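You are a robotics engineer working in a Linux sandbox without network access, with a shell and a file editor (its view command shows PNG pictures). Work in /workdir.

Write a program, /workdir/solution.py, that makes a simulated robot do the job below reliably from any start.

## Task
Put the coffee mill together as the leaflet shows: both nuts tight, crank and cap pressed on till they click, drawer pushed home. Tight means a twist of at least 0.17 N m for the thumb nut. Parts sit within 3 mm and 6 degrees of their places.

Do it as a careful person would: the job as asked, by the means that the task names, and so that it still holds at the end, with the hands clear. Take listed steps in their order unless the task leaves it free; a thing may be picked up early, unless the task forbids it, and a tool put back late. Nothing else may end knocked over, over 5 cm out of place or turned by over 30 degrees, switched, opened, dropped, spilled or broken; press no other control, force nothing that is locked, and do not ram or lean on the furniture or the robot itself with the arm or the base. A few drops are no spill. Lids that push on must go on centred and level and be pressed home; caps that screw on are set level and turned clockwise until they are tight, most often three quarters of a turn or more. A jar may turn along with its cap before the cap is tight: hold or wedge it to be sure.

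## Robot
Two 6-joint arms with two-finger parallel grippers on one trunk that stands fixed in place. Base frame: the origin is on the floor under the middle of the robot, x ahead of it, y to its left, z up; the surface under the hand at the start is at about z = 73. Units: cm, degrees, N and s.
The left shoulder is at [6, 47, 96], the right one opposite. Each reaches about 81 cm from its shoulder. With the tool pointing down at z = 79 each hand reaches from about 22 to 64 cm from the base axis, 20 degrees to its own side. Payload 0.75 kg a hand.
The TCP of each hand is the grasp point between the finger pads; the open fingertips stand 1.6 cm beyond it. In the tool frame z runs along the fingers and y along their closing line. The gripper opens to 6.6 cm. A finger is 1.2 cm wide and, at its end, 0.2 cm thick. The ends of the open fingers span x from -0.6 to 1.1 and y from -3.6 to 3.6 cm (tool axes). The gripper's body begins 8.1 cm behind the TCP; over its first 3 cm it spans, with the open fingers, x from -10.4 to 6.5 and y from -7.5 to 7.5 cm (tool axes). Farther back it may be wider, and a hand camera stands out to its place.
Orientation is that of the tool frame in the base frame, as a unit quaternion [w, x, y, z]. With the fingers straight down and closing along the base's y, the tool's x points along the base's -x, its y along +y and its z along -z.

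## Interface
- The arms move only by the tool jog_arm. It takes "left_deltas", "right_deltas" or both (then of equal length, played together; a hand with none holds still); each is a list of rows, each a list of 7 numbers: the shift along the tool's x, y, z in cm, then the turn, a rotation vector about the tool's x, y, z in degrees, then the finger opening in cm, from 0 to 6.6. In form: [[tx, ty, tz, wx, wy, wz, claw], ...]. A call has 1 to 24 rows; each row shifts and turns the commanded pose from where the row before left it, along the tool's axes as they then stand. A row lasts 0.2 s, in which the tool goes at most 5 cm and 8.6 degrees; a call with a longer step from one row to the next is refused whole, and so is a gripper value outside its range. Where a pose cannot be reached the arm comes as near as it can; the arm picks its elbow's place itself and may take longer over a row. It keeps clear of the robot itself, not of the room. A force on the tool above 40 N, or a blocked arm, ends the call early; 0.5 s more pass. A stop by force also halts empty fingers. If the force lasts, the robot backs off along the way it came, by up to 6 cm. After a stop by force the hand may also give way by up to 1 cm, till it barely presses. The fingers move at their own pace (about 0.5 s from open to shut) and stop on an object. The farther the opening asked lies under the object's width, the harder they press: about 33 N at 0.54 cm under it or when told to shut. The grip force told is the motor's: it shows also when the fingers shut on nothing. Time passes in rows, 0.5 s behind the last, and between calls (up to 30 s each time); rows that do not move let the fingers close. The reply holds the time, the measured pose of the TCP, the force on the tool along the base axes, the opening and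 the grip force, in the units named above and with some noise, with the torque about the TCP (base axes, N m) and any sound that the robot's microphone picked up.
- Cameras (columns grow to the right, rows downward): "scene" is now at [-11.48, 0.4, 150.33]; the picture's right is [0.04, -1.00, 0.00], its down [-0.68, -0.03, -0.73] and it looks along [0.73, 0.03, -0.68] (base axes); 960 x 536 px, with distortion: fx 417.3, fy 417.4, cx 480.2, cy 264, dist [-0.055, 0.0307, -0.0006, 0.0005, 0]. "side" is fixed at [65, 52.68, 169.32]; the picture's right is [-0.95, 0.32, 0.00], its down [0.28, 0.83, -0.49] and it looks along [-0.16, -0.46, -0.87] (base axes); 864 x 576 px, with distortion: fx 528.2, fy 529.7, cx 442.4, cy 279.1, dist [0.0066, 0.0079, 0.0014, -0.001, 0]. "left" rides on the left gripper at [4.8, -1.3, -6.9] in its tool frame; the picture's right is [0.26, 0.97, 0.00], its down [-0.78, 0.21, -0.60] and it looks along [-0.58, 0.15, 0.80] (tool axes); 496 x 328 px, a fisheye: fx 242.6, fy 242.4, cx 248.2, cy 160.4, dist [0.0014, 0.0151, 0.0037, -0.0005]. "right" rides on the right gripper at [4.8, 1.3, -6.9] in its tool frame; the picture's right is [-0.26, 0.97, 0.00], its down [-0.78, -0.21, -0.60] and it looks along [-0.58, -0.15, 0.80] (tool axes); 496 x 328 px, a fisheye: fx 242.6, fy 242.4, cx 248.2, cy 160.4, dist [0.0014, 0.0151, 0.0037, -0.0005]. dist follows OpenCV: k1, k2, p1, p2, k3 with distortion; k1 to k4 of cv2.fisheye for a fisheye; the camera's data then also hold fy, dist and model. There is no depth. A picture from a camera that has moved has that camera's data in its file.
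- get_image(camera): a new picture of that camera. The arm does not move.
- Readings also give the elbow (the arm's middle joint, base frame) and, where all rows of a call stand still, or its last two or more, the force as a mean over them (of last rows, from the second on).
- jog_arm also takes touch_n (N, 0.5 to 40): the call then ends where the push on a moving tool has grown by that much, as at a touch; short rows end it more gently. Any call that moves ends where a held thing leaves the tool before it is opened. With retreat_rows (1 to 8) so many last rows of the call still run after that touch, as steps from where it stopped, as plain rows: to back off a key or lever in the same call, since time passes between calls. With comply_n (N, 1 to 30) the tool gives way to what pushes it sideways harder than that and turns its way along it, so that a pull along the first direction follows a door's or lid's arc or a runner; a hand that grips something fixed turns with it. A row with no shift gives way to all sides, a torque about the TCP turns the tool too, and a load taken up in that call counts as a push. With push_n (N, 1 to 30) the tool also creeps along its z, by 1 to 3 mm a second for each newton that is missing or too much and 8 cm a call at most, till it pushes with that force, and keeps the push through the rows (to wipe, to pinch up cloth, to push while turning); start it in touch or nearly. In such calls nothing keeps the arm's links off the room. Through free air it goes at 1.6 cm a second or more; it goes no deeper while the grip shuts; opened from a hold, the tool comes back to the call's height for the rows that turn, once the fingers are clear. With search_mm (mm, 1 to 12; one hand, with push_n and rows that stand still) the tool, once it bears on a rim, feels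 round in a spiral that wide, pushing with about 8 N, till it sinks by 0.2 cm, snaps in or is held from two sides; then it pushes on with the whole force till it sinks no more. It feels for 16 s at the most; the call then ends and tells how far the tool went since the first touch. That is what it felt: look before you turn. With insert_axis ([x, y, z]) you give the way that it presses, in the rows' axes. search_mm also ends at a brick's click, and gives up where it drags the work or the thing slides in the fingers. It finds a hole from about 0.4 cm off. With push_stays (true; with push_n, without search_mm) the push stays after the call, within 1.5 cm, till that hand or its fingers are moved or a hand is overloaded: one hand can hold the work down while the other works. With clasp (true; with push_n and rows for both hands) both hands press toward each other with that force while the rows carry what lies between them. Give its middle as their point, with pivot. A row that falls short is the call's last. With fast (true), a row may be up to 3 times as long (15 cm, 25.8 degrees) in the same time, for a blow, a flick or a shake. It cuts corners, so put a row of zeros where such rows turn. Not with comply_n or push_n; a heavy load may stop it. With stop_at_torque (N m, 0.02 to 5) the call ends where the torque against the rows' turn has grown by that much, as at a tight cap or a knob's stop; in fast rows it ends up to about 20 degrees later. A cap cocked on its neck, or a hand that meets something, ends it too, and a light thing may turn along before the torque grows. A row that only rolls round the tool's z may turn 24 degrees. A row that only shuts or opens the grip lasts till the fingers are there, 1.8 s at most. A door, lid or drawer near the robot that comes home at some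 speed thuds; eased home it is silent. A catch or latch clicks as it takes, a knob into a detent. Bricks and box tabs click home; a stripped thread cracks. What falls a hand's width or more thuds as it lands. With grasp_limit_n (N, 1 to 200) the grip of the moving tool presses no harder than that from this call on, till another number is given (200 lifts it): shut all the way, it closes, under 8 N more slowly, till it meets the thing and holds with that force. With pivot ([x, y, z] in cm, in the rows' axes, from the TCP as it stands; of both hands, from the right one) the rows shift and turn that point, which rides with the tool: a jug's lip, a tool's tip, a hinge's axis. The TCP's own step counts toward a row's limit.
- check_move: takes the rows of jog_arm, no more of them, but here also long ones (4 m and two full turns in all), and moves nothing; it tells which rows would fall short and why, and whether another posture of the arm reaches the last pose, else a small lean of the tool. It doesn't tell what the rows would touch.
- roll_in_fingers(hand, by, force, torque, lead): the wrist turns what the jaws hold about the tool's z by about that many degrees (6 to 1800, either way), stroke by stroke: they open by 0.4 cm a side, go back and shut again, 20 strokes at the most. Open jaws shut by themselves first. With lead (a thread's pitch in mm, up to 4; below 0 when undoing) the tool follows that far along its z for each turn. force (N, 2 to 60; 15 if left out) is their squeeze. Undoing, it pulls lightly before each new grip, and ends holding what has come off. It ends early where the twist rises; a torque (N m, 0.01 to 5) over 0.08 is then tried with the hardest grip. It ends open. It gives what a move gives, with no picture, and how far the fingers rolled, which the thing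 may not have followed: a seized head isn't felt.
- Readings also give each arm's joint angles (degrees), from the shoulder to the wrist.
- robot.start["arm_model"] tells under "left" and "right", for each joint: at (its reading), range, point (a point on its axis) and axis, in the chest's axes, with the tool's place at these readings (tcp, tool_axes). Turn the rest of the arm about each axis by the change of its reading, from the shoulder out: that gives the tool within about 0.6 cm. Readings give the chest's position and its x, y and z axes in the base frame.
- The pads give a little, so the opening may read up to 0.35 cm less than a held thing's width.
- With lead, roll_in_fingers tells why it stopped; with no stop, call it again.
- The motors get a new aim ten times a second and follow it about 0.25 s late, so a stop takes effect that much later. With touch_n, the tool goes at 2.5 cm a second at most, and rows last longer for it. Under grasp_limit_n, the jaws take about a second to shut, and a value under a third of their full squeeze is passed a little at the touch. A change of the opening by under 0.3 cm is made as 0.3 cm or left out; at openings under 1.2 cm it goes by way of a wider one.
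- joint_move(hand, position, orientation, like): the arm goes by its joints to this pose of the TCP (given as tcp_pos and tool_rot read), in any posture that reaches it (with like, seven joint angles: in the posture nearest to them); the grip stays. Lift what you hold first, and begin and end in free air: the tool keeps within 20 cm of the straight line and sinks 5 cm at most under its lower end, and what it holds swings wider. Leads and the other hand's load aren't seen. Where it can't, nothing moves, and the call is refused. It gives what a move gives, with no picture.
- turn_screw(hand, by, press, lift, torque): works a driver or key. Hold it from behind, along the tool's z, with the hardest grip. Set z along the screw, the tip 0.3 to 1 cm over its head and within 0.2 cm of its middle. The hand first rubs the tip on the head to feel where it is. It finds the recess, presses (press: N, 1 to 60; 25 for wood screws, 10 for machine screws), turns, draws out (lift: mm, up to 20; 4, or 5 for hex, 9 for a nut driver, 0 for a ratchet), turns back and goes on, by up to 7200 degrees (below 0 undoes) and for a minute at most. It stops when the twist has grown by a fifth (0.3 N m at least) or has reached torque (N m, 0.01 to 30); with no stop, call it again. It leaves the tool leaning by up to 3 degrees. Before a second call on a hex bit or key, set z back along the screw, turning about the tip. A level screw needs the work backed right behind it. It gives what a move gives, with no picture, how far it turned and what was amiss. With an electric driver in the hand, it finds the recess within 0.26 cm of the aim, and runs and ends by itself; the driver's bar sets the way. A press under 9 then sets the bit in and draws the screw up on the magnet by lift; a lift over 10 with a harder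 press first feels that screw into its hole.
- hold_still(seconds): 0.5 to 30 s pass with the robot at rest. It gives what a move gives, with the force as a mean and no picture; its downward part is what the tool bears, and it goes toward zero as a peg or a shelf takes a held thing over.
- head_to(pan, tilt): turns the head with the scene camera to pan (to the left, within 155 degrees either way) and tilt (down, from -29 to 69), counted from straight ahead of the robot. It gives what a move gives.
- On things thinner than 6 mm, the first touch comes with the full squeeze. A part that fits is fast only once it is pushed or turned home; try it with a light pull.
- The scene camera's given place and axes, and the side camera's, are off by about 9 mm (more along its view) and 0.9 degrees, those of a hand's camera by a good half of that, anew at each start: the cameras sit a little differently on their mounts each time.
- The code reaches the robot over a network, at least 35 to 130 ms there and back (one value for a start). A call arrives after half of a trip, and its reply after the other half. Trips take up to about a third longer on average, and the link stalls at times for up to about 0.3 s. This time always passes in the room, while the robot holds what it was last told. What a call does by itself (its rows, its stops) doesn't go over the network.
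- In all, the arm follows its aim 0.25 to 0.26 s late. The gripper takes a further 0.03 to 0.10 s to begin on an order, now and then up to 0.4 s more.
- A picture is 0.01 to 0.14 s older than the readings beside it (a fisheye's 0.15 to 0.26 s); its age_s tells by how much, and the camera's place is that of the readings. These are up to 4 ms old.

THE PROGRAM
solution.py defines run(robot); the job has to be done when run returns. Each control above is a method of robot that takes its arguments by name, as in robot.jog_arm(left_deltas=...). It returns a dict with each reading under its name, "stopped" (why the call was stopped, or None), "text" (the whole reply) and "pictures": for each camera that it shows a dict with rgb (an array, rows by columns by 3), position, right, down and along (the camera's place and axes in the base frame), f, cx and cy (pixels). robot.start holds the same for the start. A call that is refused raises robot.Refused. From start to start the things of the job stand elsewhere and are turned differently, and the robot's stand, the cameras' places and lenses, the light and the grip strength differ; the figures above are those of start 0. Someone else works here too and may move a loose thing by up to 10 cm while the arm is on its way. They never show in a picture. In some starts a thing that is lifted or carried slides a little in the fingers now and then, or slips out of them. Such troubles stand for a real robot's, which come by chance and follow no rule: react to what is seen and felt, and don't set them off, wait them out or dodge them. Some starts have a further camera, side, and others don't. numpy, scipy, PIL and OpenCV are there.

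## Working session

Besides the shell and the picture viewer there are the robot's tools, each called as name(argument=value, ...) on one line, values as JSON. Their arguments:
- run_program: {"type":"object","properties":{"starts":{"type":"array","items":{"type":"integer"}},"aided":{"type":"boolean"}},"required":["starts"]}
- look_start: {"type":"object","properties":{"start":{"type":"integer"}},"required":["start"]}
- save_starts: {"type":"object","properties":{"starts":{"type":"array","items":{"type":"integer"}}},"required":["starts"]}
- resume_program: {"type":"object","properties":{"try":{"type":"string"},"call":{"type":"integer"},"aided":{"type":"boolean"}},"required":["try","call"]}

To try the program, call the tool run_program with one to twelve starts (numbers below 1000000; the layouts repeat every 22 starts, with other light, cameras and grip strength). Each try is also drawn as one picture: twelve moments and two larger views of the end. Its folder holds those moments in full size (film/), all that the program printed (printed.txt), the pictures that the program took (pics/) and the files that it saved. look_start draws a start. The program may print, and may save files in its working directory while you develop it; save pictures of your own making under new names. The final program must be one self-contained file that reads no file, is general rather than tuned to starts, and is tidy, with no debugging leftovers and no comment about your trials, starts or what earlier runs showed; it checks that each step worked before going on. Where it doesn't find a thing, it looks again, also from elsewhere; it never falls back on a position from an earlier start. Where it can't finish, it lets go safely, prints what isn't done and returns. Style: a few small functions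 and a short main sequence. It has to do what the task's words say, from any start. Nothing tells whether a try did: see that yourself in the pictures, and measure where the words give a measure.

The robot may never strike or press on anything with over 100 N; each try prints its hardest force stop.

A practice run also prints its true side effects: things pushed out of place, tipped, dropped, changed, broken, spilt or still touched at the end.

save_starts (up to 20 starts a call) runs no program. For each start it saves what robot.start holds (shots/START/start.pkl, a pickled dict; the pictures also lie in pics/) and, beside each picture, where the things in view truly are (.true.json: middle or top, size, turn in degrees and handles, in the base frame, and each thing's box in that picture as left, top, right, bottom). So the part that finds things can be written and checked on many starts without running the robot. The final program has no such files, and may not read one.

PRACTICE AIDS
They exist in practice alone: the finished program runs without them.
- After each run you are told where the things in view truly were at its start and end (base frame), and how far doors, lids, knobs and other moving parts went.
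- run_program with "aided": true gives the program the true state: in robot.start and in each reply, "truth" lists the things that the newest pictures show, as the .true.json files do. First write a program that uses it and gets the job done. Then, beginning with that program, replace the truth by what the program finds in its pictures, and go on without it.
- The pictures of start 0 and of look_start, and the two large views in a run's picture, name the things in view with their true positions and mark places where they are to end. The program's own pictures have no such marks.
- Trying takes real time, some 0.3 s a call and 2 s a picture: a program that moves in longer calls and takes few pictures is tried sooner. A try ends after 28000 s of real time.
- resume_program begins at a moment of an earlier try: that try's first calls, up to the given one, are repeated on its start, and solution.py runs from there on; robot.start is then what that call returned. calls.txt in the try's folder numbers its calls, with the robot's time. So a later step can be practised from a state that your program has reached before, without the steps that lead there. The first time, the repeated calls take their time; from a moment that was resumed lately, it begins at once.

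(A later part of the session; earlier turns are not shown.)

```bash
cd /workdir; ls; wc -l src/*.py; cat mk.sh; cat src/d_arm.py
```

```text
__pycache__
armerr.pkl
bak
base0.py
common.py
data
dev.py
dump.py
e1.py
e2.py
ed.py
lag.py
lag2.py
lag3.py
lag4.py
lag5.py
lag6.py
lagD.pkl
lagR.pkl
lg.sh
m0.py
m1.py
m10.py
m2.py
m3.py
m4.py
m5.py
m6.py
m7.py
m8.py
m9.py
mk.sh
mont.py
old
pf.py
pics
plot.py
r3.py
replay.py
runs
shots
show_parts.py
solution.py
src
start0
t_a.py
t_b.py
t_c1.py
t_cap.py
t_col.py
t_col2.py
t_dr.py
t_edge.py
t_f.py
t_f1.py
t_f2.py
t_f3.py
t_f4.py
t_f5.py
t_gt.py
t_h.py
t_id.py
t_k.py
t_mem.py
t_mill.py
t_mock.py
t_plan.py
t_shape.py
t_sw.py
t_tw.py
t_v.py
t_x1.py
tri.py
v
vis.py
x1.py
x2.py
x3.py
x4.py
x5.py
x6.py
x7.py
x8.py
   204 src/a_geom.py
    87 src/b_parts.py
   185 src/c_vision.py
   231 src/d_arm.py
   237 src/e_plan.py
    64 src/exp0.py
   122 src/f_calib.py
   283 src/f_find.py
   542 src/g_job.py
    36 src/kin0.py
    27 src/y_tools.py
   147 src/z_debug.py
  2165 total
#!/bin/bash
# usage: mk.sh LAST SKIP [checkpoint] [extra]
cd /workdir; (echo 'import os; os.environ["OMP_NUM_THREADS"]=os.environ["OPENBLAS_NUM_THREADS"]="1"'; cat src/[a-g]_*.py src/y_tools.py; echo "LAST, SKIP, RESUME = $1, [$2], '$3'"; cat src/z_debug.py; [ -n "$4" ] && cat $4) > solution.py; python3 -m py_compile solution.py && wc -l solution.py


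# ---------------------------------------------------------------- the arms

UPPER_ARM, FOREARM, WRIST_TO_TOOL, ELBOW_OFFSET = 30.58, 30.0, 19.98, 11.25
JOINT_RANGE = np.array([[-120, -80, 30, -165, 12, -168], [120, 68.5, 160, 165, 120, 168]])
WIDE_OPEN = 6.6
TOOL = shift([0.41, 0, -0.12])                              # the fingers' own frame in that of the readings
SOFTNESS = np.array([0.115, 0.115, 0.1, 0.4, 0.26, 0.5])    # degrees that a joint gives for each N cm per degree


class Trouble(Exception):
    """Something that stops the present step."""


def forward(shoulder, q):
    waist, lift, elbow, twist, pitch, roll = np.moveaxis(q, -1, 0)
    return (shift(shoulder) @ spin(Z, waist) @ spin(Y, lift + ELBOW_OFFSET) @ shift(UPPER_ARM * Z) @ spin(Y, elbow - ELBOW_OFFSET)
            @ shift(FOREARM * Z) @ spin(Z, twist) @ spin(Y, pitch) @ spin(Z, roll) @ shift(WRIST_TO_TOOL * Z))


def inverse(shoulder, T):
    """The joints for a tool pose; out of reach, the elbow comes out straight."""
    wrist = place(T) - WRIST_TO_TOOL * axis_z(T) - shoulder
    span = np.minimum(norm(wrist, axis=-1), UPPER_ARM + FOREARM - 1e-6)
    elbow = np.degrees(np.arccos(np.clip((span ** 2 - UPPER_ARM ** 2 - FOREARM ** 2) / (2 * UPPER_ARM * FOREARM), -1, 1)))
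    lift = angle_between(wrist, Z) - np.degrees(np.arcsin(FOREARM * np.sin(np.radians(elbow)) / span))
    M = spin(Y, -lift - elbow) @ spin(Z, -bearing(wrist)) @ T
    return np.stack([bearing(wrist), lift - ELBOW_OFFSET, elbow + ELBOW_OFFSET, bearing(axis_z(M)),
                     angle_between(axis_z(M), Z), bearing(M[..., 2, :2] * [-1, 1])], -1)


def lag(q):
    """How far the joints' aims must lead them: the mean, and what friction adds in the way that they move."""
    reach = norm(place(forward(np.zeros(3), q))[:2]) / 60
    return np.array([0, 0.41 - 1.56 * reach, -0.5, 0, -0.1, 0]), np.array([0.11, 0.13 + 0.75 * reach, 0.4, 0.17, 0.14, 0.13])


def strain(q):
    """A cost that grows toward the ends of the joints' useful range and is infinite beyond them."""
    margin = np.minimum(q - JOINT_RANGE[0], JOINT_RANGE[1] - q)
    return np.where(margin.min(-1) > 0, np.exp(-np.abs(margin) / [5, 5, 9, 10, 8, 10]).sum(-1), np.inf)


def finger_section(z):
    """The ends in x and in y of a finger's cross-section."""
    back = (FINGERTIP - z) / 5.3
    return (-0.5 - 1.89 * back, 0.48 + 1.05 * back), (0.52 * back, 0.16 + 2.35 * back)


def finger_shape(side, ends):
    return Shape(Hull("", [(x, side * y, z) for z in ends for x, y in itertools.product(*finger_section(z))]))


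def hand_balls():
    """Balls that fill the hand: x, y, z, radius, and the share of the finger opening that adds to y."""
    balls = [(x, 1.6, z, 1.15) for x in (-1.9, -0.3, 1.3) for z in (-5.2, -7)]
    for z in (1.5, 1.15, 0.7, 0.1, -0.7, -1.6, -2.6, -3.7):
        (left, right), (inner, outer) = finger_section(z)
        r = (outer - inner) / 2
        balls += [(x, inner + r, z, r) for x in np.linspace(left + r, right - r, 3)]
    balls = [(x, side * y, z, r, side / 2) for x, y, z, r in balls for side in (1, -1)]
    balls += [(x, y, -9.7, 1.9, 0) for x in (-1.9, 1.1) for y in (-6, -3, 0, 3, 6)]
    balls += [(x, y, z, 1.9, 0) for x in (-6.3, -9.2) for y in (-1.1, 1.1) for z in (-10.1, -12.7)]
    balls += [(x, y, z, r, 0) for x, z, r in ((4.9, -7.5, 1.3), (3.8, -10, 1.7)) for y in (-1.5, 1.5)]
    return np.array(balls + [(-0.4, 0, z, 3.7, 0) for z in (-13, -17, -21)])


BALLS = hand_balls()
FINGERS = {side: (finger_shape(side, (FINGERTIP, -3.7)), Shape(block("", (-2.7, 2.1), (0.55 * side, 2.65 * side), (-8.1, -3.7))))
           for side in (1, -1)}
PALM = Shape(block("", (-3.4, 2.6), (-7.5, 7.5), (-11, -8)), block("", (-10.8, 2.6), (-2.8, 2.8), (-24, -8.5)))


class Arm:
    """One arm. `hand` is where its fingers truly are: the readings, corrected by `bias` and `tool`.

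    `claim` lists joints that it is about to pass, so that the other arm keeps out of the way.
    """

    def __init__(self, robot, side):
        self.robot, self.side = robot, side
        self.shoulder = np.array([6.0, 47 if side == "left" else -47, 96])
        self.bias, self.tool, self.doubt = np.zeros(6), TOOL, (1.2, 3)
        self.claw, self.load, self.claim, self.clicks = WIDE_OPEN, None, [], 0
        self.read(robot.start)
        self.sent = forward(self.shoulder, self.q + lag(self.q)[0])
        self.given_mount = inv(self.told) @ camera_pose(robot.start["pictures"][side])
        self.mount = inv(self.tool) @ self.given_mount

    def pose_at(self, q):
        return forward(self.shoulder, q + self.bias) @ self.tool

    def joints_for(self, hand):
        return inverse(self.shoulder, hand @ inv(self.tool)) - self.bias

    def read(self, reply):
        told = shift(reply[self.side + "_tcp_pos"])
        told[:3, :3] = Rotation.from_quat(np.roll(reply[self.side + "_tool_rot"], -1)).as_matrix()
        self.gap, self.force, self.torque = [np.array(reply[self.side + name]) for name in ("_finger_gap", "_ft_force", "_torque")]
        self.clicks += any(sound in reply.get("text", "") for sound in ("snap", "click"))
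        self.note(told)

    def note(self, told):
        self.told, self.q = told, inverse(self.shoulder, told)
        self.hand = Body(None, self.pose_at(self.q), self.doubt)
        self.fingers = [Body(FINGERS[side][k], shift(side * self.gap / 2 * Y), parent=self.hand) for k in (0, 1) for side in (1, -1)]
        if self.load:
            self.load.parent = self.hand

    def position(self):
        return place(self.hand.anchor)

    def corrected(self, pose):
        """A pose from the last fit, as the arm's readings will show it."""
        return self.hand.anchor @ inv(self.hand.pose) @ pose

    def balls(self, q, gap):
        """Centres of the balls that fill hand and forearm at these joints, and their radii."""
        hand = self.pose_at(q)
        centres = carry(hand, BALLS[:, :3] + np.multiply.outer(np.multiply.outer(gap, BALLS[:, 4]), Y))
        elbow = self.shoulder + UPPER_ARM * axis_z(spin(Z, q[..., 0]) @ spin(Y, q[..., 1] + ELBOW_OFFSET))
        forearm = np.linspace(elbow, centres[..., -1, :], 5, endpoint=False, axis=-2)
        return np.concatenate([centres, forearm], -2), np.r_[BALLS[:, 3], [3.7] * 5]

    def play(self, poses, **options):
        """Sends the tool's aim through these poses. Returns why it was stopped, if it was."""
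        rows = []
        for goal in poses:
            start, whole = self.sent, difference(goal, self.sent)
            count = int(max(norm(whole[:3]) / 4.8, norm(whole[3:]) / 8.3)) + 1
            for k in range(1, count + 1):
                step = inv(self.sent) @ nudge(start, whole * k / count)
                row = np.r_[place(step), turn_of(step)].round(2)
                self.sent = self.sent @ shift(row[:3]) @ turn(row[3:])
                rows.append([*row.tolist(), float(self.claw)])
        for first in range(0, len(rows), 24):
            reply = self.robot.jog_arm(**{self.side + "_deltas": rows[first:first + 24]}, **options)
            self.read(reply)
            if reply["stopped"] or options:
                self.sent = self.told
            if reply["stopped"]:
                return reply["stopped"]
        return None

    def lead(self):
        return inverse(self.shoulder, self.sent) - self.q

    def grip(self, claw):
        self.claw = min(claw, WIDE_OPEN)
        self.play([self.sent] * 2)

    def relax(self):
        """Takes back any push, so that the arm just bears itself where it is."""
        self.play([forward(self.shoulder, self.q + lag(self.q)[0])] * 2)

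    def feel_for_hole(self):
        """Presses the load down lightly and moves it round in a spiral until it sinks."""
        self.play([self.sent] * 3, push_n=6, search_mm=4, insert_axis=(-self.sent[2, :3]).tolist())
        self.relax()

    def follow(self, path, pace=3.5, claw=None, force=None):
        """Sets the claw, then moves by these joints at `pace` cm a row, leading each by its sag and play.

        A hand that is in touch with something is given the force with which it is to press on that.
        """
        poses, q, lead = [], self.q, self.lead()
        if claw is not None:
            self.claw, poses = claw, [self.sent]
        for goal in path:
            moves, (sag, play) = np.tanh((goal - q) / 0.3), lag(goal)
            before, lead = lead, sag + play * moves + np.clip(lead - sag, -play, play) * (1 - np.abs(moves))
            thrust = 0 if force is None else SOFTNESS * (place(self.pose_at(goal + np.eye(6)) - self.pose_at(goal)) @ force)
            count = int(norm((goal - q) * [1.1, 1.1, 0.8, 0.45, 0.45, 0.45]) / pace) + 1
            steps = np.linspace(q, goal, count + 1)[int(np.abs(lead - before).max() < 0.2):]
            poses += list(forward(self.shoulder, steps + lead + thrust))
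            q = goal
        stopped = self.play(poses + poses[-1:])
        if stopped:
            raise Trouble(f"the {self.side} arm was {stopped.split(';')[0]}")
        if force is None:
            self.sent = forward(self.shoulder, self.q + 0.8 * self.lead() + 0.2 * lead)

    def move_straight(self, goal, pace=1.5):
        whole = difference(goal, self.hand.anchor)
        count = int(max(norm(whole[:3]) / 2.5, norm(whole[3:]) / 8)) + 1
        self.follow(self.joints_for(nudge(self.hand.anchor, np.outer(np.arange(1, count + 1) / count, whole))), pace)

    def withdraw(self, step):
        self.move_straight(shift(step) @ self.hand.anchor)

    def twitch(self, step, tip, way):
        """Makes a small step of the tip, as far as it can with joints that need not first cross their play."""
        weight = np.diag([1, 1, 1, 0.1, 0.1, 0.1])
        weight[:3, :3] -= 0.5 * np.outer(way, way)
        slope = weight @ difference(self.pose_at(self.q + np.eye(6)) @ tip, self.hand.anchor @ tip).T
        lead, moves, (sag, play) = self.lead(), np.linalg.solve(slope, weight @ step), lag(self.q)
        ahead = np.clip(play - np.sign(moves) * (lead - sag), 0, 2 * play)
        free = np.abs(moves) > [0, 0.2 * ahead[1] * (moves[1] < 0), 0.15 + 0.2 * ahead[2], 0, 0, 0]
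        moves[~free], moves[free] = 0, np.linalg.lstsq(slope[:, free], weight @ step, rcond=0.01)[0]
        lead += moves + 0.7 * np.tanh(moves / 0.1) * np.clip(play - np.sign(moves) * (lead - sag), 0, 2 * play)
        return self.play([forward(self.shoulder, self.q + lead)])

    def ease(self, goal, tip=np.eye(4), way=Z, tolerance=0.1, pace=0.3, give=0.7):
        """Brings the tip, a frame on the hand, to goal against `way`, steering by the readings in short steps.

        Returns False where it is held up so that its aim gets `give` cm ahead of it.
        """
        ahead, error = 0.0, difference(goal, self.hand.anchor @ tip)
        for _ in range(12 + int(2 * norm(error[:3]) / pace)):
            left = -error[:3] @ way
            aside = error[:3] + left * way
            if left < 0.08 and (norm(aside) < tolerance or left < -0.12):
                break
            advance = np.clip(0.6 * left, 0.08, pace) if left > 0.08 + 1.5 * max(0, norm(aside) - tolerance) else 0
            stopped = self.twitch(np.r_[0.7 * aside - advance * way, 0.5 * error[3:]], tip, way)
            error = difference(goal, self.hand.anchor @ tip)
            ahead = max(0.0, ahead + advance - max(0.0, left + error[:3] @ way))
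            if stopped or ahead > give:
                return False
        return True

    def press(self, tip, way, limit):
        """Presses the tip against `way`, harder step by step, and keeps it from straying, until something clicks."""
        goal, heard = self.hand.anchor @ tip, self.clicks
        for _ in range(30):
            error = difference(goal, self.hand.anchor @ tip)
            stopped = self.twitch(np.r_[error[:3] - (error[:3] @ way + 0.35) * way, error[3:]], tip, way)
            if self.clicks > heard or stopped or self.force @ way > limit:
                break
        self.relax()
```

```bash
cd /workdir; sed -n 1,420p src/g_job.py
```

```text
# ---------------------------------------------------------------- handling one part


def is_holding(arm, width):
    return -0.55 < arm.gap - width < 0.35


def pick(bench, arm, part, grasp, hand):
    """Takes the part with this grasp and lifts it."""
    held, width = inv(part.world()) @ hand, part.kind.widths[grasp]
    arm.grip(opening(width))
    backs = np.outer([-3.5, -2, 0], axis_z(hand)) + np.outer([1.5, 2.5, 3], Z)
    q = arm.joints_for(shift(backs + 1.5 * Z) @ hand)
    choice = np.argmax(np.minimum(bench.room(arm, q), 0.8) - (strain(q) > 1.5))
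    back = backs[choice]
    bench.travel(arm, q[choice])
    part.tried.append(hand)
    views = list(part.views)
    for away, reach in ((back, 20), (1.1 * Z, 10)):
        arm.move_straight(shift(away) @ arm.corrected(part.world() @ held))
        views.append(bench.snap(arm))
        poses = [part.pose, recentre(views[-1], part, reach)]
        if best_fit([(views[-1], part.loosen((0.3, 2)))], part, poses, (6, 4, 3, 2)) < 0.3:
            raise Trouble(f"the {part.kind.name} is not where it was")
        arm.hand.pose, part.pose = part.anchor @ inv(part.pose) @ arm.hand.pose, part.anchor
        fit([(view, part.loosen((1, 2))) for view in views], (3, 2, 2))
    hand = arm.corrected(part.world() @ held)
    if not arm.ease(hand, tolerance=0.15, give=0.5):
        arm.relax()
    if norm(place(hand) - arm.position()) < 0.5:
        arm.grip(0)
    if not is_holding(arm, width):
        arm.grip(opening(width))
        arm.withdraw(4 * Z)
        raise Trouble(f"the fingers missed the {part.kind.name}")
    part.pose, part.parent, arm.load, arm.width = inv(arm.hand.pose) @ part.world(), arm.hand, part, width
    pinch = carry(part.pose @ held, np.zeros(3))
    part.pose = shift(-pinch[1] * Y) @ part.pose
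    lift(bench, arm)
    part.held_support = 0.55
    study_load(bench, arm)


def to_go(bench, part):
    """How far the part is from its goal: along its way there, and aside from that."""
    offset = place(inv(bench.mill.world()) @ part.world()) - place(part.goal)
    return offset @ part.kind.way, norm(np.cross(offset, part.kind.way))


def lift(bench, arm):
    """Takes the load up, or off the mill by the way that it goes on; lets go of one that is stuck."""
    kind, start, (left, aside) = arm.load.kind, arm.position(), to_go(bench, arm.load)
    with contextlib.suppress(Trouble):
        if aside < 1.2 and left < kind.gates[0] + 1:
            arm.withdraw((kind.gates[0] + 2 - left) * bench.mill.world()[:3, :3] @ kind.way)
        arm.withdraw(4 * Z)
    if norm(arm.position() - start) < 2:
        let_go(arm)
        raise Trouble(f"the {kind.name} is stuck")


def study_load(bench, arm):
    """Checks that the load is still in the fingers and sees how it sits there, even if it has slid."""
    part = arm.load
    if not is_holding(arm, arm.width):
        raise Trouble(f"the {part.kind.name} slipped out of the fingers")
    view, was = bench.snap(arm), part.pose
    support = fit([(view, part.loosen((0.2, 0.1, 0.2, 1.5, 3, 1.5)))], (6, 4, 3, 2))
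    seen, pivot = part.pose, shift(Z)
    if support < 0.8 * part.held_support:
        slid = [shift([x, 0, z]) @ pivot @ spin(Y, a) @ inv(pivot) @ was
                for x, z, a in itertools.product((-0.7, 0, 0.7), (-0.4, 0.3, 1), (-12, 0, 12))]
        if best_fit([(view, part.loosen((1, 0.1, 1, 2, 15, 2)))], part, slid, (12, 8, 6, 4)) < support + 0.05:
            part.pose = seen
    part.held_support = max(support, part.support)
    return view


def let_go(arm):
    """Opens the fingers; the load stays where it is."""
    part = arm.load
    part.pose, part.parent, arm.load = part.world(), None, None
    arm.relax()
    arm.grip(opening(arm.width))


def hand_for(bench, arm, poses, shifts, extra=0.0):
    """The best hand pose that puts the load at one of the poses, or at one that is as good; each may cost extra."""
    part = arm.load
    hands = (np.reshape(poses, (-1, 1, 4, 4)) @ part.kind.turns @ inv(part.pose)).reshape(-1, 4, 4)
    costs = bench.hand_costs(arm, hands, opening(arm.width), shifts, bench.things(but=part) + bench.furniture, -0.3)
    if costs.min() == np.inf:
        raise Trouble(f"the {part.kind.name} sits badly in the fingers")
    return hands[(costs.reshape(-1, len(part.kind.turns)).T + extra).T.argmin()]


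def set_down(bench, arm, poses):
    """Lays the load on the table in one of the poses; where the hand needs that, a little tipped."""
    kind, tips = arm.load.kind, np.array([0, 7, -7, 14, -14, 24, -24])
    options = [resting(kind, spin(axis, tip) @ pose, np.r_[carry(pose, kind.shape.middle)[:2], place(bench.board.pose)[2] + TABLE])
               for pose in poses for axis in (X, Y) for tip in tips]
    hand = hand_for(bench, arm, options, [0.4 * Z, 4 * Z], np.tile(0.25 * np.abs(tips), 2 * len(poses)))
    bench.travel(arm, arm.joints_for(shift(4 * Z) @ hand))
    arm.move_straight(shift(Z) @ hand)
    arm.ease(shift(-0.5 * Z) @ hand, tolerance=0.1, pace=0.25, give=0.3)
    let_go(arm)
    arm.withdraw(4 * Z)


def shove(bench, step):
    """Pushes the box to the left by so many cm, with two fingertips on its side wall."""
    arm, way = bench.arms[int(step > 0)], np.sign(step) * bench.board.pose[:3, 1]
    heels, tilts, rolls = np.mgrid[-35:36:7, 30:80:4, 0:181:180].reshape(3, -1)
    turns = spin(way, heels) @ aim(bearing(way), tilts, rolls)
    hands = shift(place(bench.mill.world()) + 3.6 * Z - 5.9 * way) @ turns @ shift(-FINGERTIP * Z)
    costs = bench.hand_costs(arm, hands, 6, [-1.5 * way, 4 * Z - 2.5 * way], bench.things() + bench.furniture)
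    costs += strain(arm.joints_for(shift(abs(step) * way) @ hands)) + 0.02 * np.abs(heels)
    if costs.min() == np.inf:
        raise Trouble("there is no room to push the box aside")
    hand = hands[costs.argmin()]
    bench.park(bench.other(arm))
    arm.grip(6)
    bench.travel(arm, arm.joints_for(shift(4 * Z - 2.5 * way) @ hand))
    arm.move_straight(shift(-1.5 * way) @ hand)
    arm.ease(shift(abs(step) * way) @ hand, way=-way, tolerance=0.4, pace=0.5, give=3)
    bench.mill.pose = shift(np.sign(step) * max(0, (arm.position() - place(hand)) @ way) * Y) @ bench.mill.pose
    arm.relax()
    arm.withdraw(2 * Z - 3 * way)


def make_way(bench, part):
    """Where the box keeps both hands from the part, shoves it aside by as little as will do."""
    start, options = bench.mill.pose, []
    others = np.concatenate([carry(other.world(), other.kind.skin) for other in bench.loose()])
    for step in (0, 4, -4, 6, -6, 8, -8):
        bench.mill.pose = shift(step * Y) @ start
        if not step or distances(others, [bench.mill]).min() > 0.5 and options[0][0] > 7:
            cost = min(bench.grasp_costs(arm, part, part.world(), LIFTS)[0].min() for arm in bench.arms)
            options.append((cost + 0.5 * abs(step), abs(step), step))
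    bench.mill.pose, step = start, min(options)[2]
    if step:
        shove(bench, step)
        locate(bench, part)


def put_back(bench):
    """Brings the box back to where it stood, if it has been shoved aside."""
    for _ in range(3):
        overview(bench)
        if abs(place(bench.mill.pose)[1]) < 2:
            return
        shove(bench, -place(bench.mill.pose)[1])
    raise Trouble("the box would not go back to its place")


def fetch(bench, part):
    """Gets the part, just located, into a hand that can seat it, by way of the table if need be."""
    make_way(bench, part)
    for toll in (1.5, 2.5, 4, 8):
        goal = bench.mill.world() @ part.goal
        arm, grasp, hand, pose = bench.plan(part, goal, toll)
        bench.park(bench.other(arm))
        pick(bench, arm, part, grasp, hand)
        if pose is goal:
            return arm
        set_down(bench, arm, [pose])
        part.tried.clear()
        locate(bench, part)
    raise Trouble(f"the {part.kind.name} would not come to lie right")


# ---------------------------------------------------------------- putting a part in its place


PLAY = {SPINDLE: (0.04, 0.04, 0.02, 1, 1, 1), NUT: (0.02, 0.02, 0.15, 0.1, 0.1, 0.1),    # of parts that are built in
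        CRANK: (0.12, 2), CAP: (0.12, 1), DRAWER: (0.2, 2)}


def watch(bench, arm, point, goal):
    """Posts the other hand, clear of the load's way to goal, so that its camera sees point past this hand's fingers."""
    other, ahead = bench.other(arm), np.cross(arm.hand.pose[:3, 1], Z)
    ahead, toward = bearing(ahead * np.sign(ahead @ axis_z(arm.hand.pose))), bearing(point - other.shoulder)
    sight = (toward, 45) if arm.load.kind is DRAWER else (min((ahead + 110, ahead - 110), key=lambda a: abs(wrap(a - toward))), 15)
    arm.claim = arm.joints_for(shift(np.outer([0.3, 0.6, 1], place(goal) - place(arm.load.world()))) @ arm.hand.anchor)
    other.grip(WIDE_OPEN)
    q = bench.viewpoint(other, point, *sight, 14)
    arm.claim = []
    if q is None:
        bench.park(other)
    else:
        bench.travel(other, q)


def track(bench, views, *bodies):
    """Fits the box, which may have slid, the parts on it, which have some play, and these bodies to the views."""
    bench.mill.loosen((0.2, 0.2, 0.01, 0.01, 0.01, 1))
    for part in bench.seated():
        part.loosen(PLAY.get(part.kind, (0.06, 0.06, 0.02, 0.3, 0.3, 1))).anchor = part.seat
    support = fit(itertools.product(views, [bench.mill, *bench.seated(), *bodies]), (6, 4, 4, 3, 2, 2))
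    for body in (bench.mill, *bench.seated()):
        body.loosen(None)
    if not views or (bench.mill.support if bench.mill.points > 40 else support) < 0.25:
        raise Trouble("the box is not where it was")


def measure(bench, arm, seat, gate=0.0):
    """Sees from both hands how the load stands to its seat.

    Returns the seat by the arm's readings, lined up with the spindle as it leans at the gate, and the distance left.
    """
    part = arm.load
    views = [study_load(bench, arm), bench.snap(bench.other(arm))]
    track(bench, views, part.loosen((0.3, 4) if part.kind is DRAWER else (0.15, 0.05, 0.15, 1, 2, 1)))
    left = (place(inv(bench.mill.world()) @ part.world()) - place(seat)) @ part.kind.way
    if gate and place(seat)[2] + gate > 12:
        seat = shift(carry(bench.seated()[0].pose, (place(seat)[2] + gate - BOX_TOP) * Z) * [1, 1, 0]) @ seat
    return arm.corrected(bench.mill.world() @ seat), left


def pass_gate(bench, arm, seat, gate):
    """Lines the load up over a narrow place and takes it through, feeling for the way where it catches."""
    part, goal = arm.load, bench.mill.world() @ seat
    hover, near, through = [shift((gate + above) * Z) for above in (1.2, 0.35, -0.5)]
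    watch(bench, arm, place(goal) + gate * Z, shift(max(gate - 3.2, 0) * Z) @ goal)
    for attempt in range(5):
        if attempt or norm(place(hover @ goal) - place(part.world())) > 1.5:
            arm.move_straight(hover @ goal @ inv(part.pose))
        arm.ease(near @ measure(bench, arm, seat, gate)[0], part.pose, Z, 0.07)
        free = arm.ease(through @ measure(bench, arm, seat, gate)[0], part.pose, Z, 0.06, 0.2)
        goal, left = measure(bench, arm, seat, gate)
        if left > gate - 0.3 and not free:
            arm.feel_for_hole()
            goal, left = measure(bench, arm, seat, gate)
        if left < gate - 0.25:
            return
    raise Trouble(f"the {part.kind.name} would not go on")


def slot_in(bench, arm, seat, gate):
    """Takes the drawer into its opening corner first: slewed, it goes on till it touches, aside to the jamb, and in."""
    part, goal, side = arm.load, bench.mill.world() @ seat, np.sign(arm.shoulder[1])
    way, across = np.array([DRAWER.way, side * Y]) @ bench.mill.world()[:3, :3].T
    hover, near, touch = [shift((gate + out) * way + 0.45 * across + up * Z) for out, up in ((1.5, 0.7), (0.65, 0.25), (-0.2, -0.1))]
    slew = spin(Z, 6 * side)
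    watch(bench, arm, place(goal) + gate * way, shift((gate - 4) * way) @ goal)
    for _ in range(4):
        arm.move_straight(hover @ goal @ slew @ inv(part.pose))
        arm.ease(near @ measure(bench, arm, seat)[0] @ slew, part.pose, way, 0.08)
        arm.ease(touch @ measure(bench, arm, seat)[0] @ slew, part.pose, way, 0.1, 0.2, 0.3)
        arm.ease(shift(-across - 0.1 * way) @ arm.hand.anchor @ part.pose, part.pose, across, 0.3, 0.2, 0.3)
        arm.ease(shift(-way) @ arm.hand.anchor @ part.pose, part.pose, way, 0.2, 0.25, 0.5)
        goal, left = measure(bench, arm, seat)
        if left < gate - 0.4:
            return
    raise Trouble("the drawer would not go in")


def insert(bench, arm):
    """Takes the load through its gates and on to its seat, as far as it goes in freely."""
    part, kind = arm.load, arm.load.kind
    enter, rise = (slot_in, 1) if kind is DRAWER else (pass_gate, 0)
    way = bench.mill.world()[:3, :3] @ kind.way
    tips = np.array([0 * X, X, -X, Y, -Y])
    hand = hand_for(bench, arm, bench.mill.world() @ part.goal @ turn(3 * tips), seating_shifts(kind), 4 * norm(tips, axis=1))
    seat = inv(bench.mill.world()) @ hand @ part.pose
    bench.travel(arm, arm.joints_for(shift((kind.gates[0] + 3) * way + rise * Z) @ hand))
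    for gate in kind.gates:
        enter(bench, arm, seat, gate)
    goal, left = measure(bench, arm, seat)
    for _ in range(8):
        free = arm.ease(shift(max(left - 3, kind.proud - 0.3) * way) @ goal, part.pose, way, 0.15, give=0.6)
        goal, left = measure(bench, arm, seat)
        if left < kind.proud + (0.5 if free else 1.1):
            return
    raise Trouble(f"the {kind.name} stuck on its way to its place")


def sits(bench, part, views):
    """Whether the views show the part in its place, or ready to be screwed or pushed home. If so, it gets a seat."""
    kind, part.pose, part.parent, part.seat = part.kind, part.world(), None, None
    if norm(to_go(bench, part)) > kind.proud + 2:
        return False
    track(bench, views)
    goals = bench.mill.world() @ shift(kind.proud * kind.way) @ part.goal @ kind.turns
    goal = goals[norm(turn_of(goals @ inv(part.pose)), axis=1).argmin()]
    support = best_fit([(view, part.loosen((0.4, 3))) for view in views], part, [part.pose, goal], (6, 4, 3, 2))
    left, aside = to_go(bench, part)
    if support > 0.3 and -0.3 < left < 0.3 + 1.3 * kind.proud and aside < 0.6 and angle_between(axis_z(part.pose), axis_z(goal)) < 7:
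        part.parent = bench.mill
        part.pose = part.seat = shift(np.clip(left, 0, kind.proud) * kind.way) @ part.goal
    return part.seat is not None


def build_in(bench, part):
    """Fetches the part, puts it in its place and makes sure that it sits."""
    locate(bench, part)
    if sits(bench, part, part.views):
        return
    arm = fetch(bench, part)
    arm.clicks = bench.other(arm).clicks = 0
    insert(bench, arm)
    let_go(arm)
    arm.withdraw(4 * bench.mill.world()[:3, :3] @ part.kind.way)
    if not sits(bench, part, [bench.snap(hand) for hand in bench.arms]):
        raise Trouble(f"the {part.kind.name} does not sit in its place")


# ---------------------------------------------------------------- pushing, pressing and screwing parts home


def drawer_gap(bench, drawer):
    """Looks at the drawer from both sides and tells how far it stands out."""
    front = carry(bench.mill.world(), np.array([-8.5, 0, 3]))
    views = []
    for arm in bench.arms:
        arm.grip(WIDE_OPEN)
        views += bench.look(arm, front, -60 * np.sign(arm.shoulder[1]), 40, 19)
    track(bench, views)
    poses = shift(np.outer(np.arange(0, 6, 0.4), DRAWER.way)) @ drawer.goal
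    if best_fit([(view, drawer.loosen((2, 0.1, 0.1, 0.3, 0.5, 0.5))) for view in views], drawer, poses, (6, 4, 3)) < 0.25:
        raise Trouble("the drawer was not made out")
    return to_go(bench, drawer)[0]


def push_home(bench, drawer):
    """Pushes the drawer against its stop by its front, with the fingers to either side of the knob."""
    left = to_go(bench, drawer)[0]
    for _ in range(3):
        way, hands = bench.mill.world()[:3, :3] @ DRAWER.way, bench.mill.world() @ drawer.goal @ DRAWER.grasps[DRAWER.seating]
        shifts, bodies = np.outer([-0.8, left + 3], way), bench.things(but=drawer) + bench.furniture
        costs = np.array([bench.hand_costs(arm, hands, 2.6, shifts, bodies) for arm in bench.arms])
        side, grasp = np.unravel_index(costs.argmin(), costs.shape)
        arm, hand = bench.arms[side], hands[grasp]
        bench.park(bench.other(arm))
        arm.grip(2.6)
        bench.travel(arm, arm.joints_for(shift((left + 3) * way + 2 * Z) @ hand))
        arm.move_straight(shift((left + 2) * way) @ hand)
        arm.ease(shift(-1.8 * way) @ hand, way=way, tolerance=0.2, give=0.6)
        arm.relax()
        arm.withdraw(4 * way + Z)
        drawer.pose = drawer.seat = drawer.goal
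        left = drawer_gap(bench, drawer)
        if left < 0.2:
            return
    raise Trouble("the drawer did not go home")


def bearing_poses(bench, arm, spots, azimuths, gap):
    """Hand poses in which the fingertips' lower corner bears on these spots; that corner; and their costs."""
    tilts = bench.random.uniform(15, 60, len(spots))
    corners = spin(Z, bench.random.choice([0, 180], len(spots))) @ shift([0.5, 0, FINGERTIP])
    hands = shift(spots) @ aim(azimuths, tilts) @ inv(corners)
    return hands, corners, bench.hand_costs(arm, hands, gap, [0.4 * Z, 4 * Z], bench.things() + bench.furniture) + 0.02 * tilts


def press_home(bench, part):
    """Presses the cap, or the crank to either side of the spindle, with the fingertips until it clicks."""
    gap, top = (1.2, 1.22 * Z) if part.kind is CRANK else (0, 1.8 * Z)
    spots = np.tile(carry(part.world(), top), (300, 1))
    options = [(arm, *bearing_poses(bench, arm, spots, bench.random.uniform(-40, 40, 300), gap)) for arm in bench.arms]
    arm, hands, corners, costs = min(options, key=lambda option: option[3].min())
    hand, corner = hands[costs.argmin()], corners[costs.argmin()]
    bench.park(bench.other(arm))
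    arm.grip(3)
    bench.travel(arm, arm.joints_for(shift(4 * Z) @ hand))
    arm.move_straight(shift(2 * Z) @ hand)
    track(bench, [bench.snap(arm)])
    goal = shift(place(arm.corrected(part.world() @ shift(top))) - spots[0]) @ hand @ corner
    arm.ease(shift(0.8 * Z) @ goal, corner, tolerance=0.08)
    arm.grip(gap)
    arm.ease(shift(-0.6 * Z) @ goal, corner, tolerance=0.08, pace=0.2, give=0.4)
    arm.press(corner, Z, 20 if part.kind is CAP and arm.clicks + bench.other(arm).clicks else 34)
    arm.withdraw(4 * Z)
    if not arm.clicks + bench.other(arm).clicks:
        raise Trouble(f"the {part.kind.name} did not click")


def swing(bench, arm, nut):
    """The best clockwise run of grasps round the nut, in the nut's frame, and its merit; the box may yet slide a little."""
    angles = np.arange(360, 0, -SWING_STEP)
    grasps = shift(1.15 * Z) @ spin(Y, 180 + np.r_[-60:-23:2, 24:61:2]) @ shift((0.75 - FINGERTIP) * Z)
    grasps = spin(Z, angles) @ grasps[:, None]
    hands = bench.mill.world() @ nut.goal @ grasps.reshape(-1, 4, 4)
    costs = bench.hand_costs(arm, hands, NUT_OPENING, [0 * Z, 0.8 * Z], bench.things(but=nut) + bench.furniture)
    costs += np.minimum(strain(arm.joints_for(shift(1.2 * unit(nut.centre() - arm.shoulder)) @ hands)), 2)
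    costs = np.tile(costs.reshape(len(grasps), -1), 2)
    merits = np.array([[count / (1 + (np.max(costs[:, first:first + count + 1], axis=1) / 2.5) ** 3) * (count > 1)
                        for first in range(len(angles))] for count in range(6)])
    count, first, lean = np.unravel_index(merits.argmax(), merits.shape)
    return np.roll(grasps[lean], -first, 0)[:count + 1], merits.max()


def holding_pose(bench, arm):
    """The best pose in which the shut fingers bear on the box, clear of the other hand, and its cost."""
    spots = carry(bench.mill.world(), np.c_[bench.random.uniform(-4.9, 4.9, (4000, 2)), np.full(4000, BOX_TOP)])
    spots = spots[distances(spots + 0.5 * Z, bench.seated()) > 1.3]
    azimuths = bearing(spots - arm.shoulder) + bench.random.uniform(-50, 50, len(spots))
    hands, _, costs = bearing_poses(bench, arm, spots, azimuths, 0)
    for i in np.flatnonzero(costs < np.inf):
        centres, radii = arm.balls(arm.joints_for(hands[i]), 0)
        costs[i] += 3 * np.exp(0.5 - (bench.apart(arm, centres) - radii).min() / 2)
    return hands[costs.argmin()], costs.min()


def share_work(bench, nut):
    """Decides which hand turns the nut. Returns that arm, its grasps, and the pose in which the other holds the box."""
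    options = []
    for arm in bench.arms:
        grasps, merit = swing(bench, arm, nut)
        arm.claim = arm.joints_for(bench.mill.world() @ nut.seat @ grasps)
        hold, cost = holding_pose(bench, bench.other(arm))
        arm.claim = []
        options.append((merit / (1 + (cost / 5) ** 4), arm, grasps, hold))
    merit, *best = max(options, key=lambda option: option[0])
    if merit < 0.1:
        raise Trouble("there is no room to turn the thumb nut")
    return best
```

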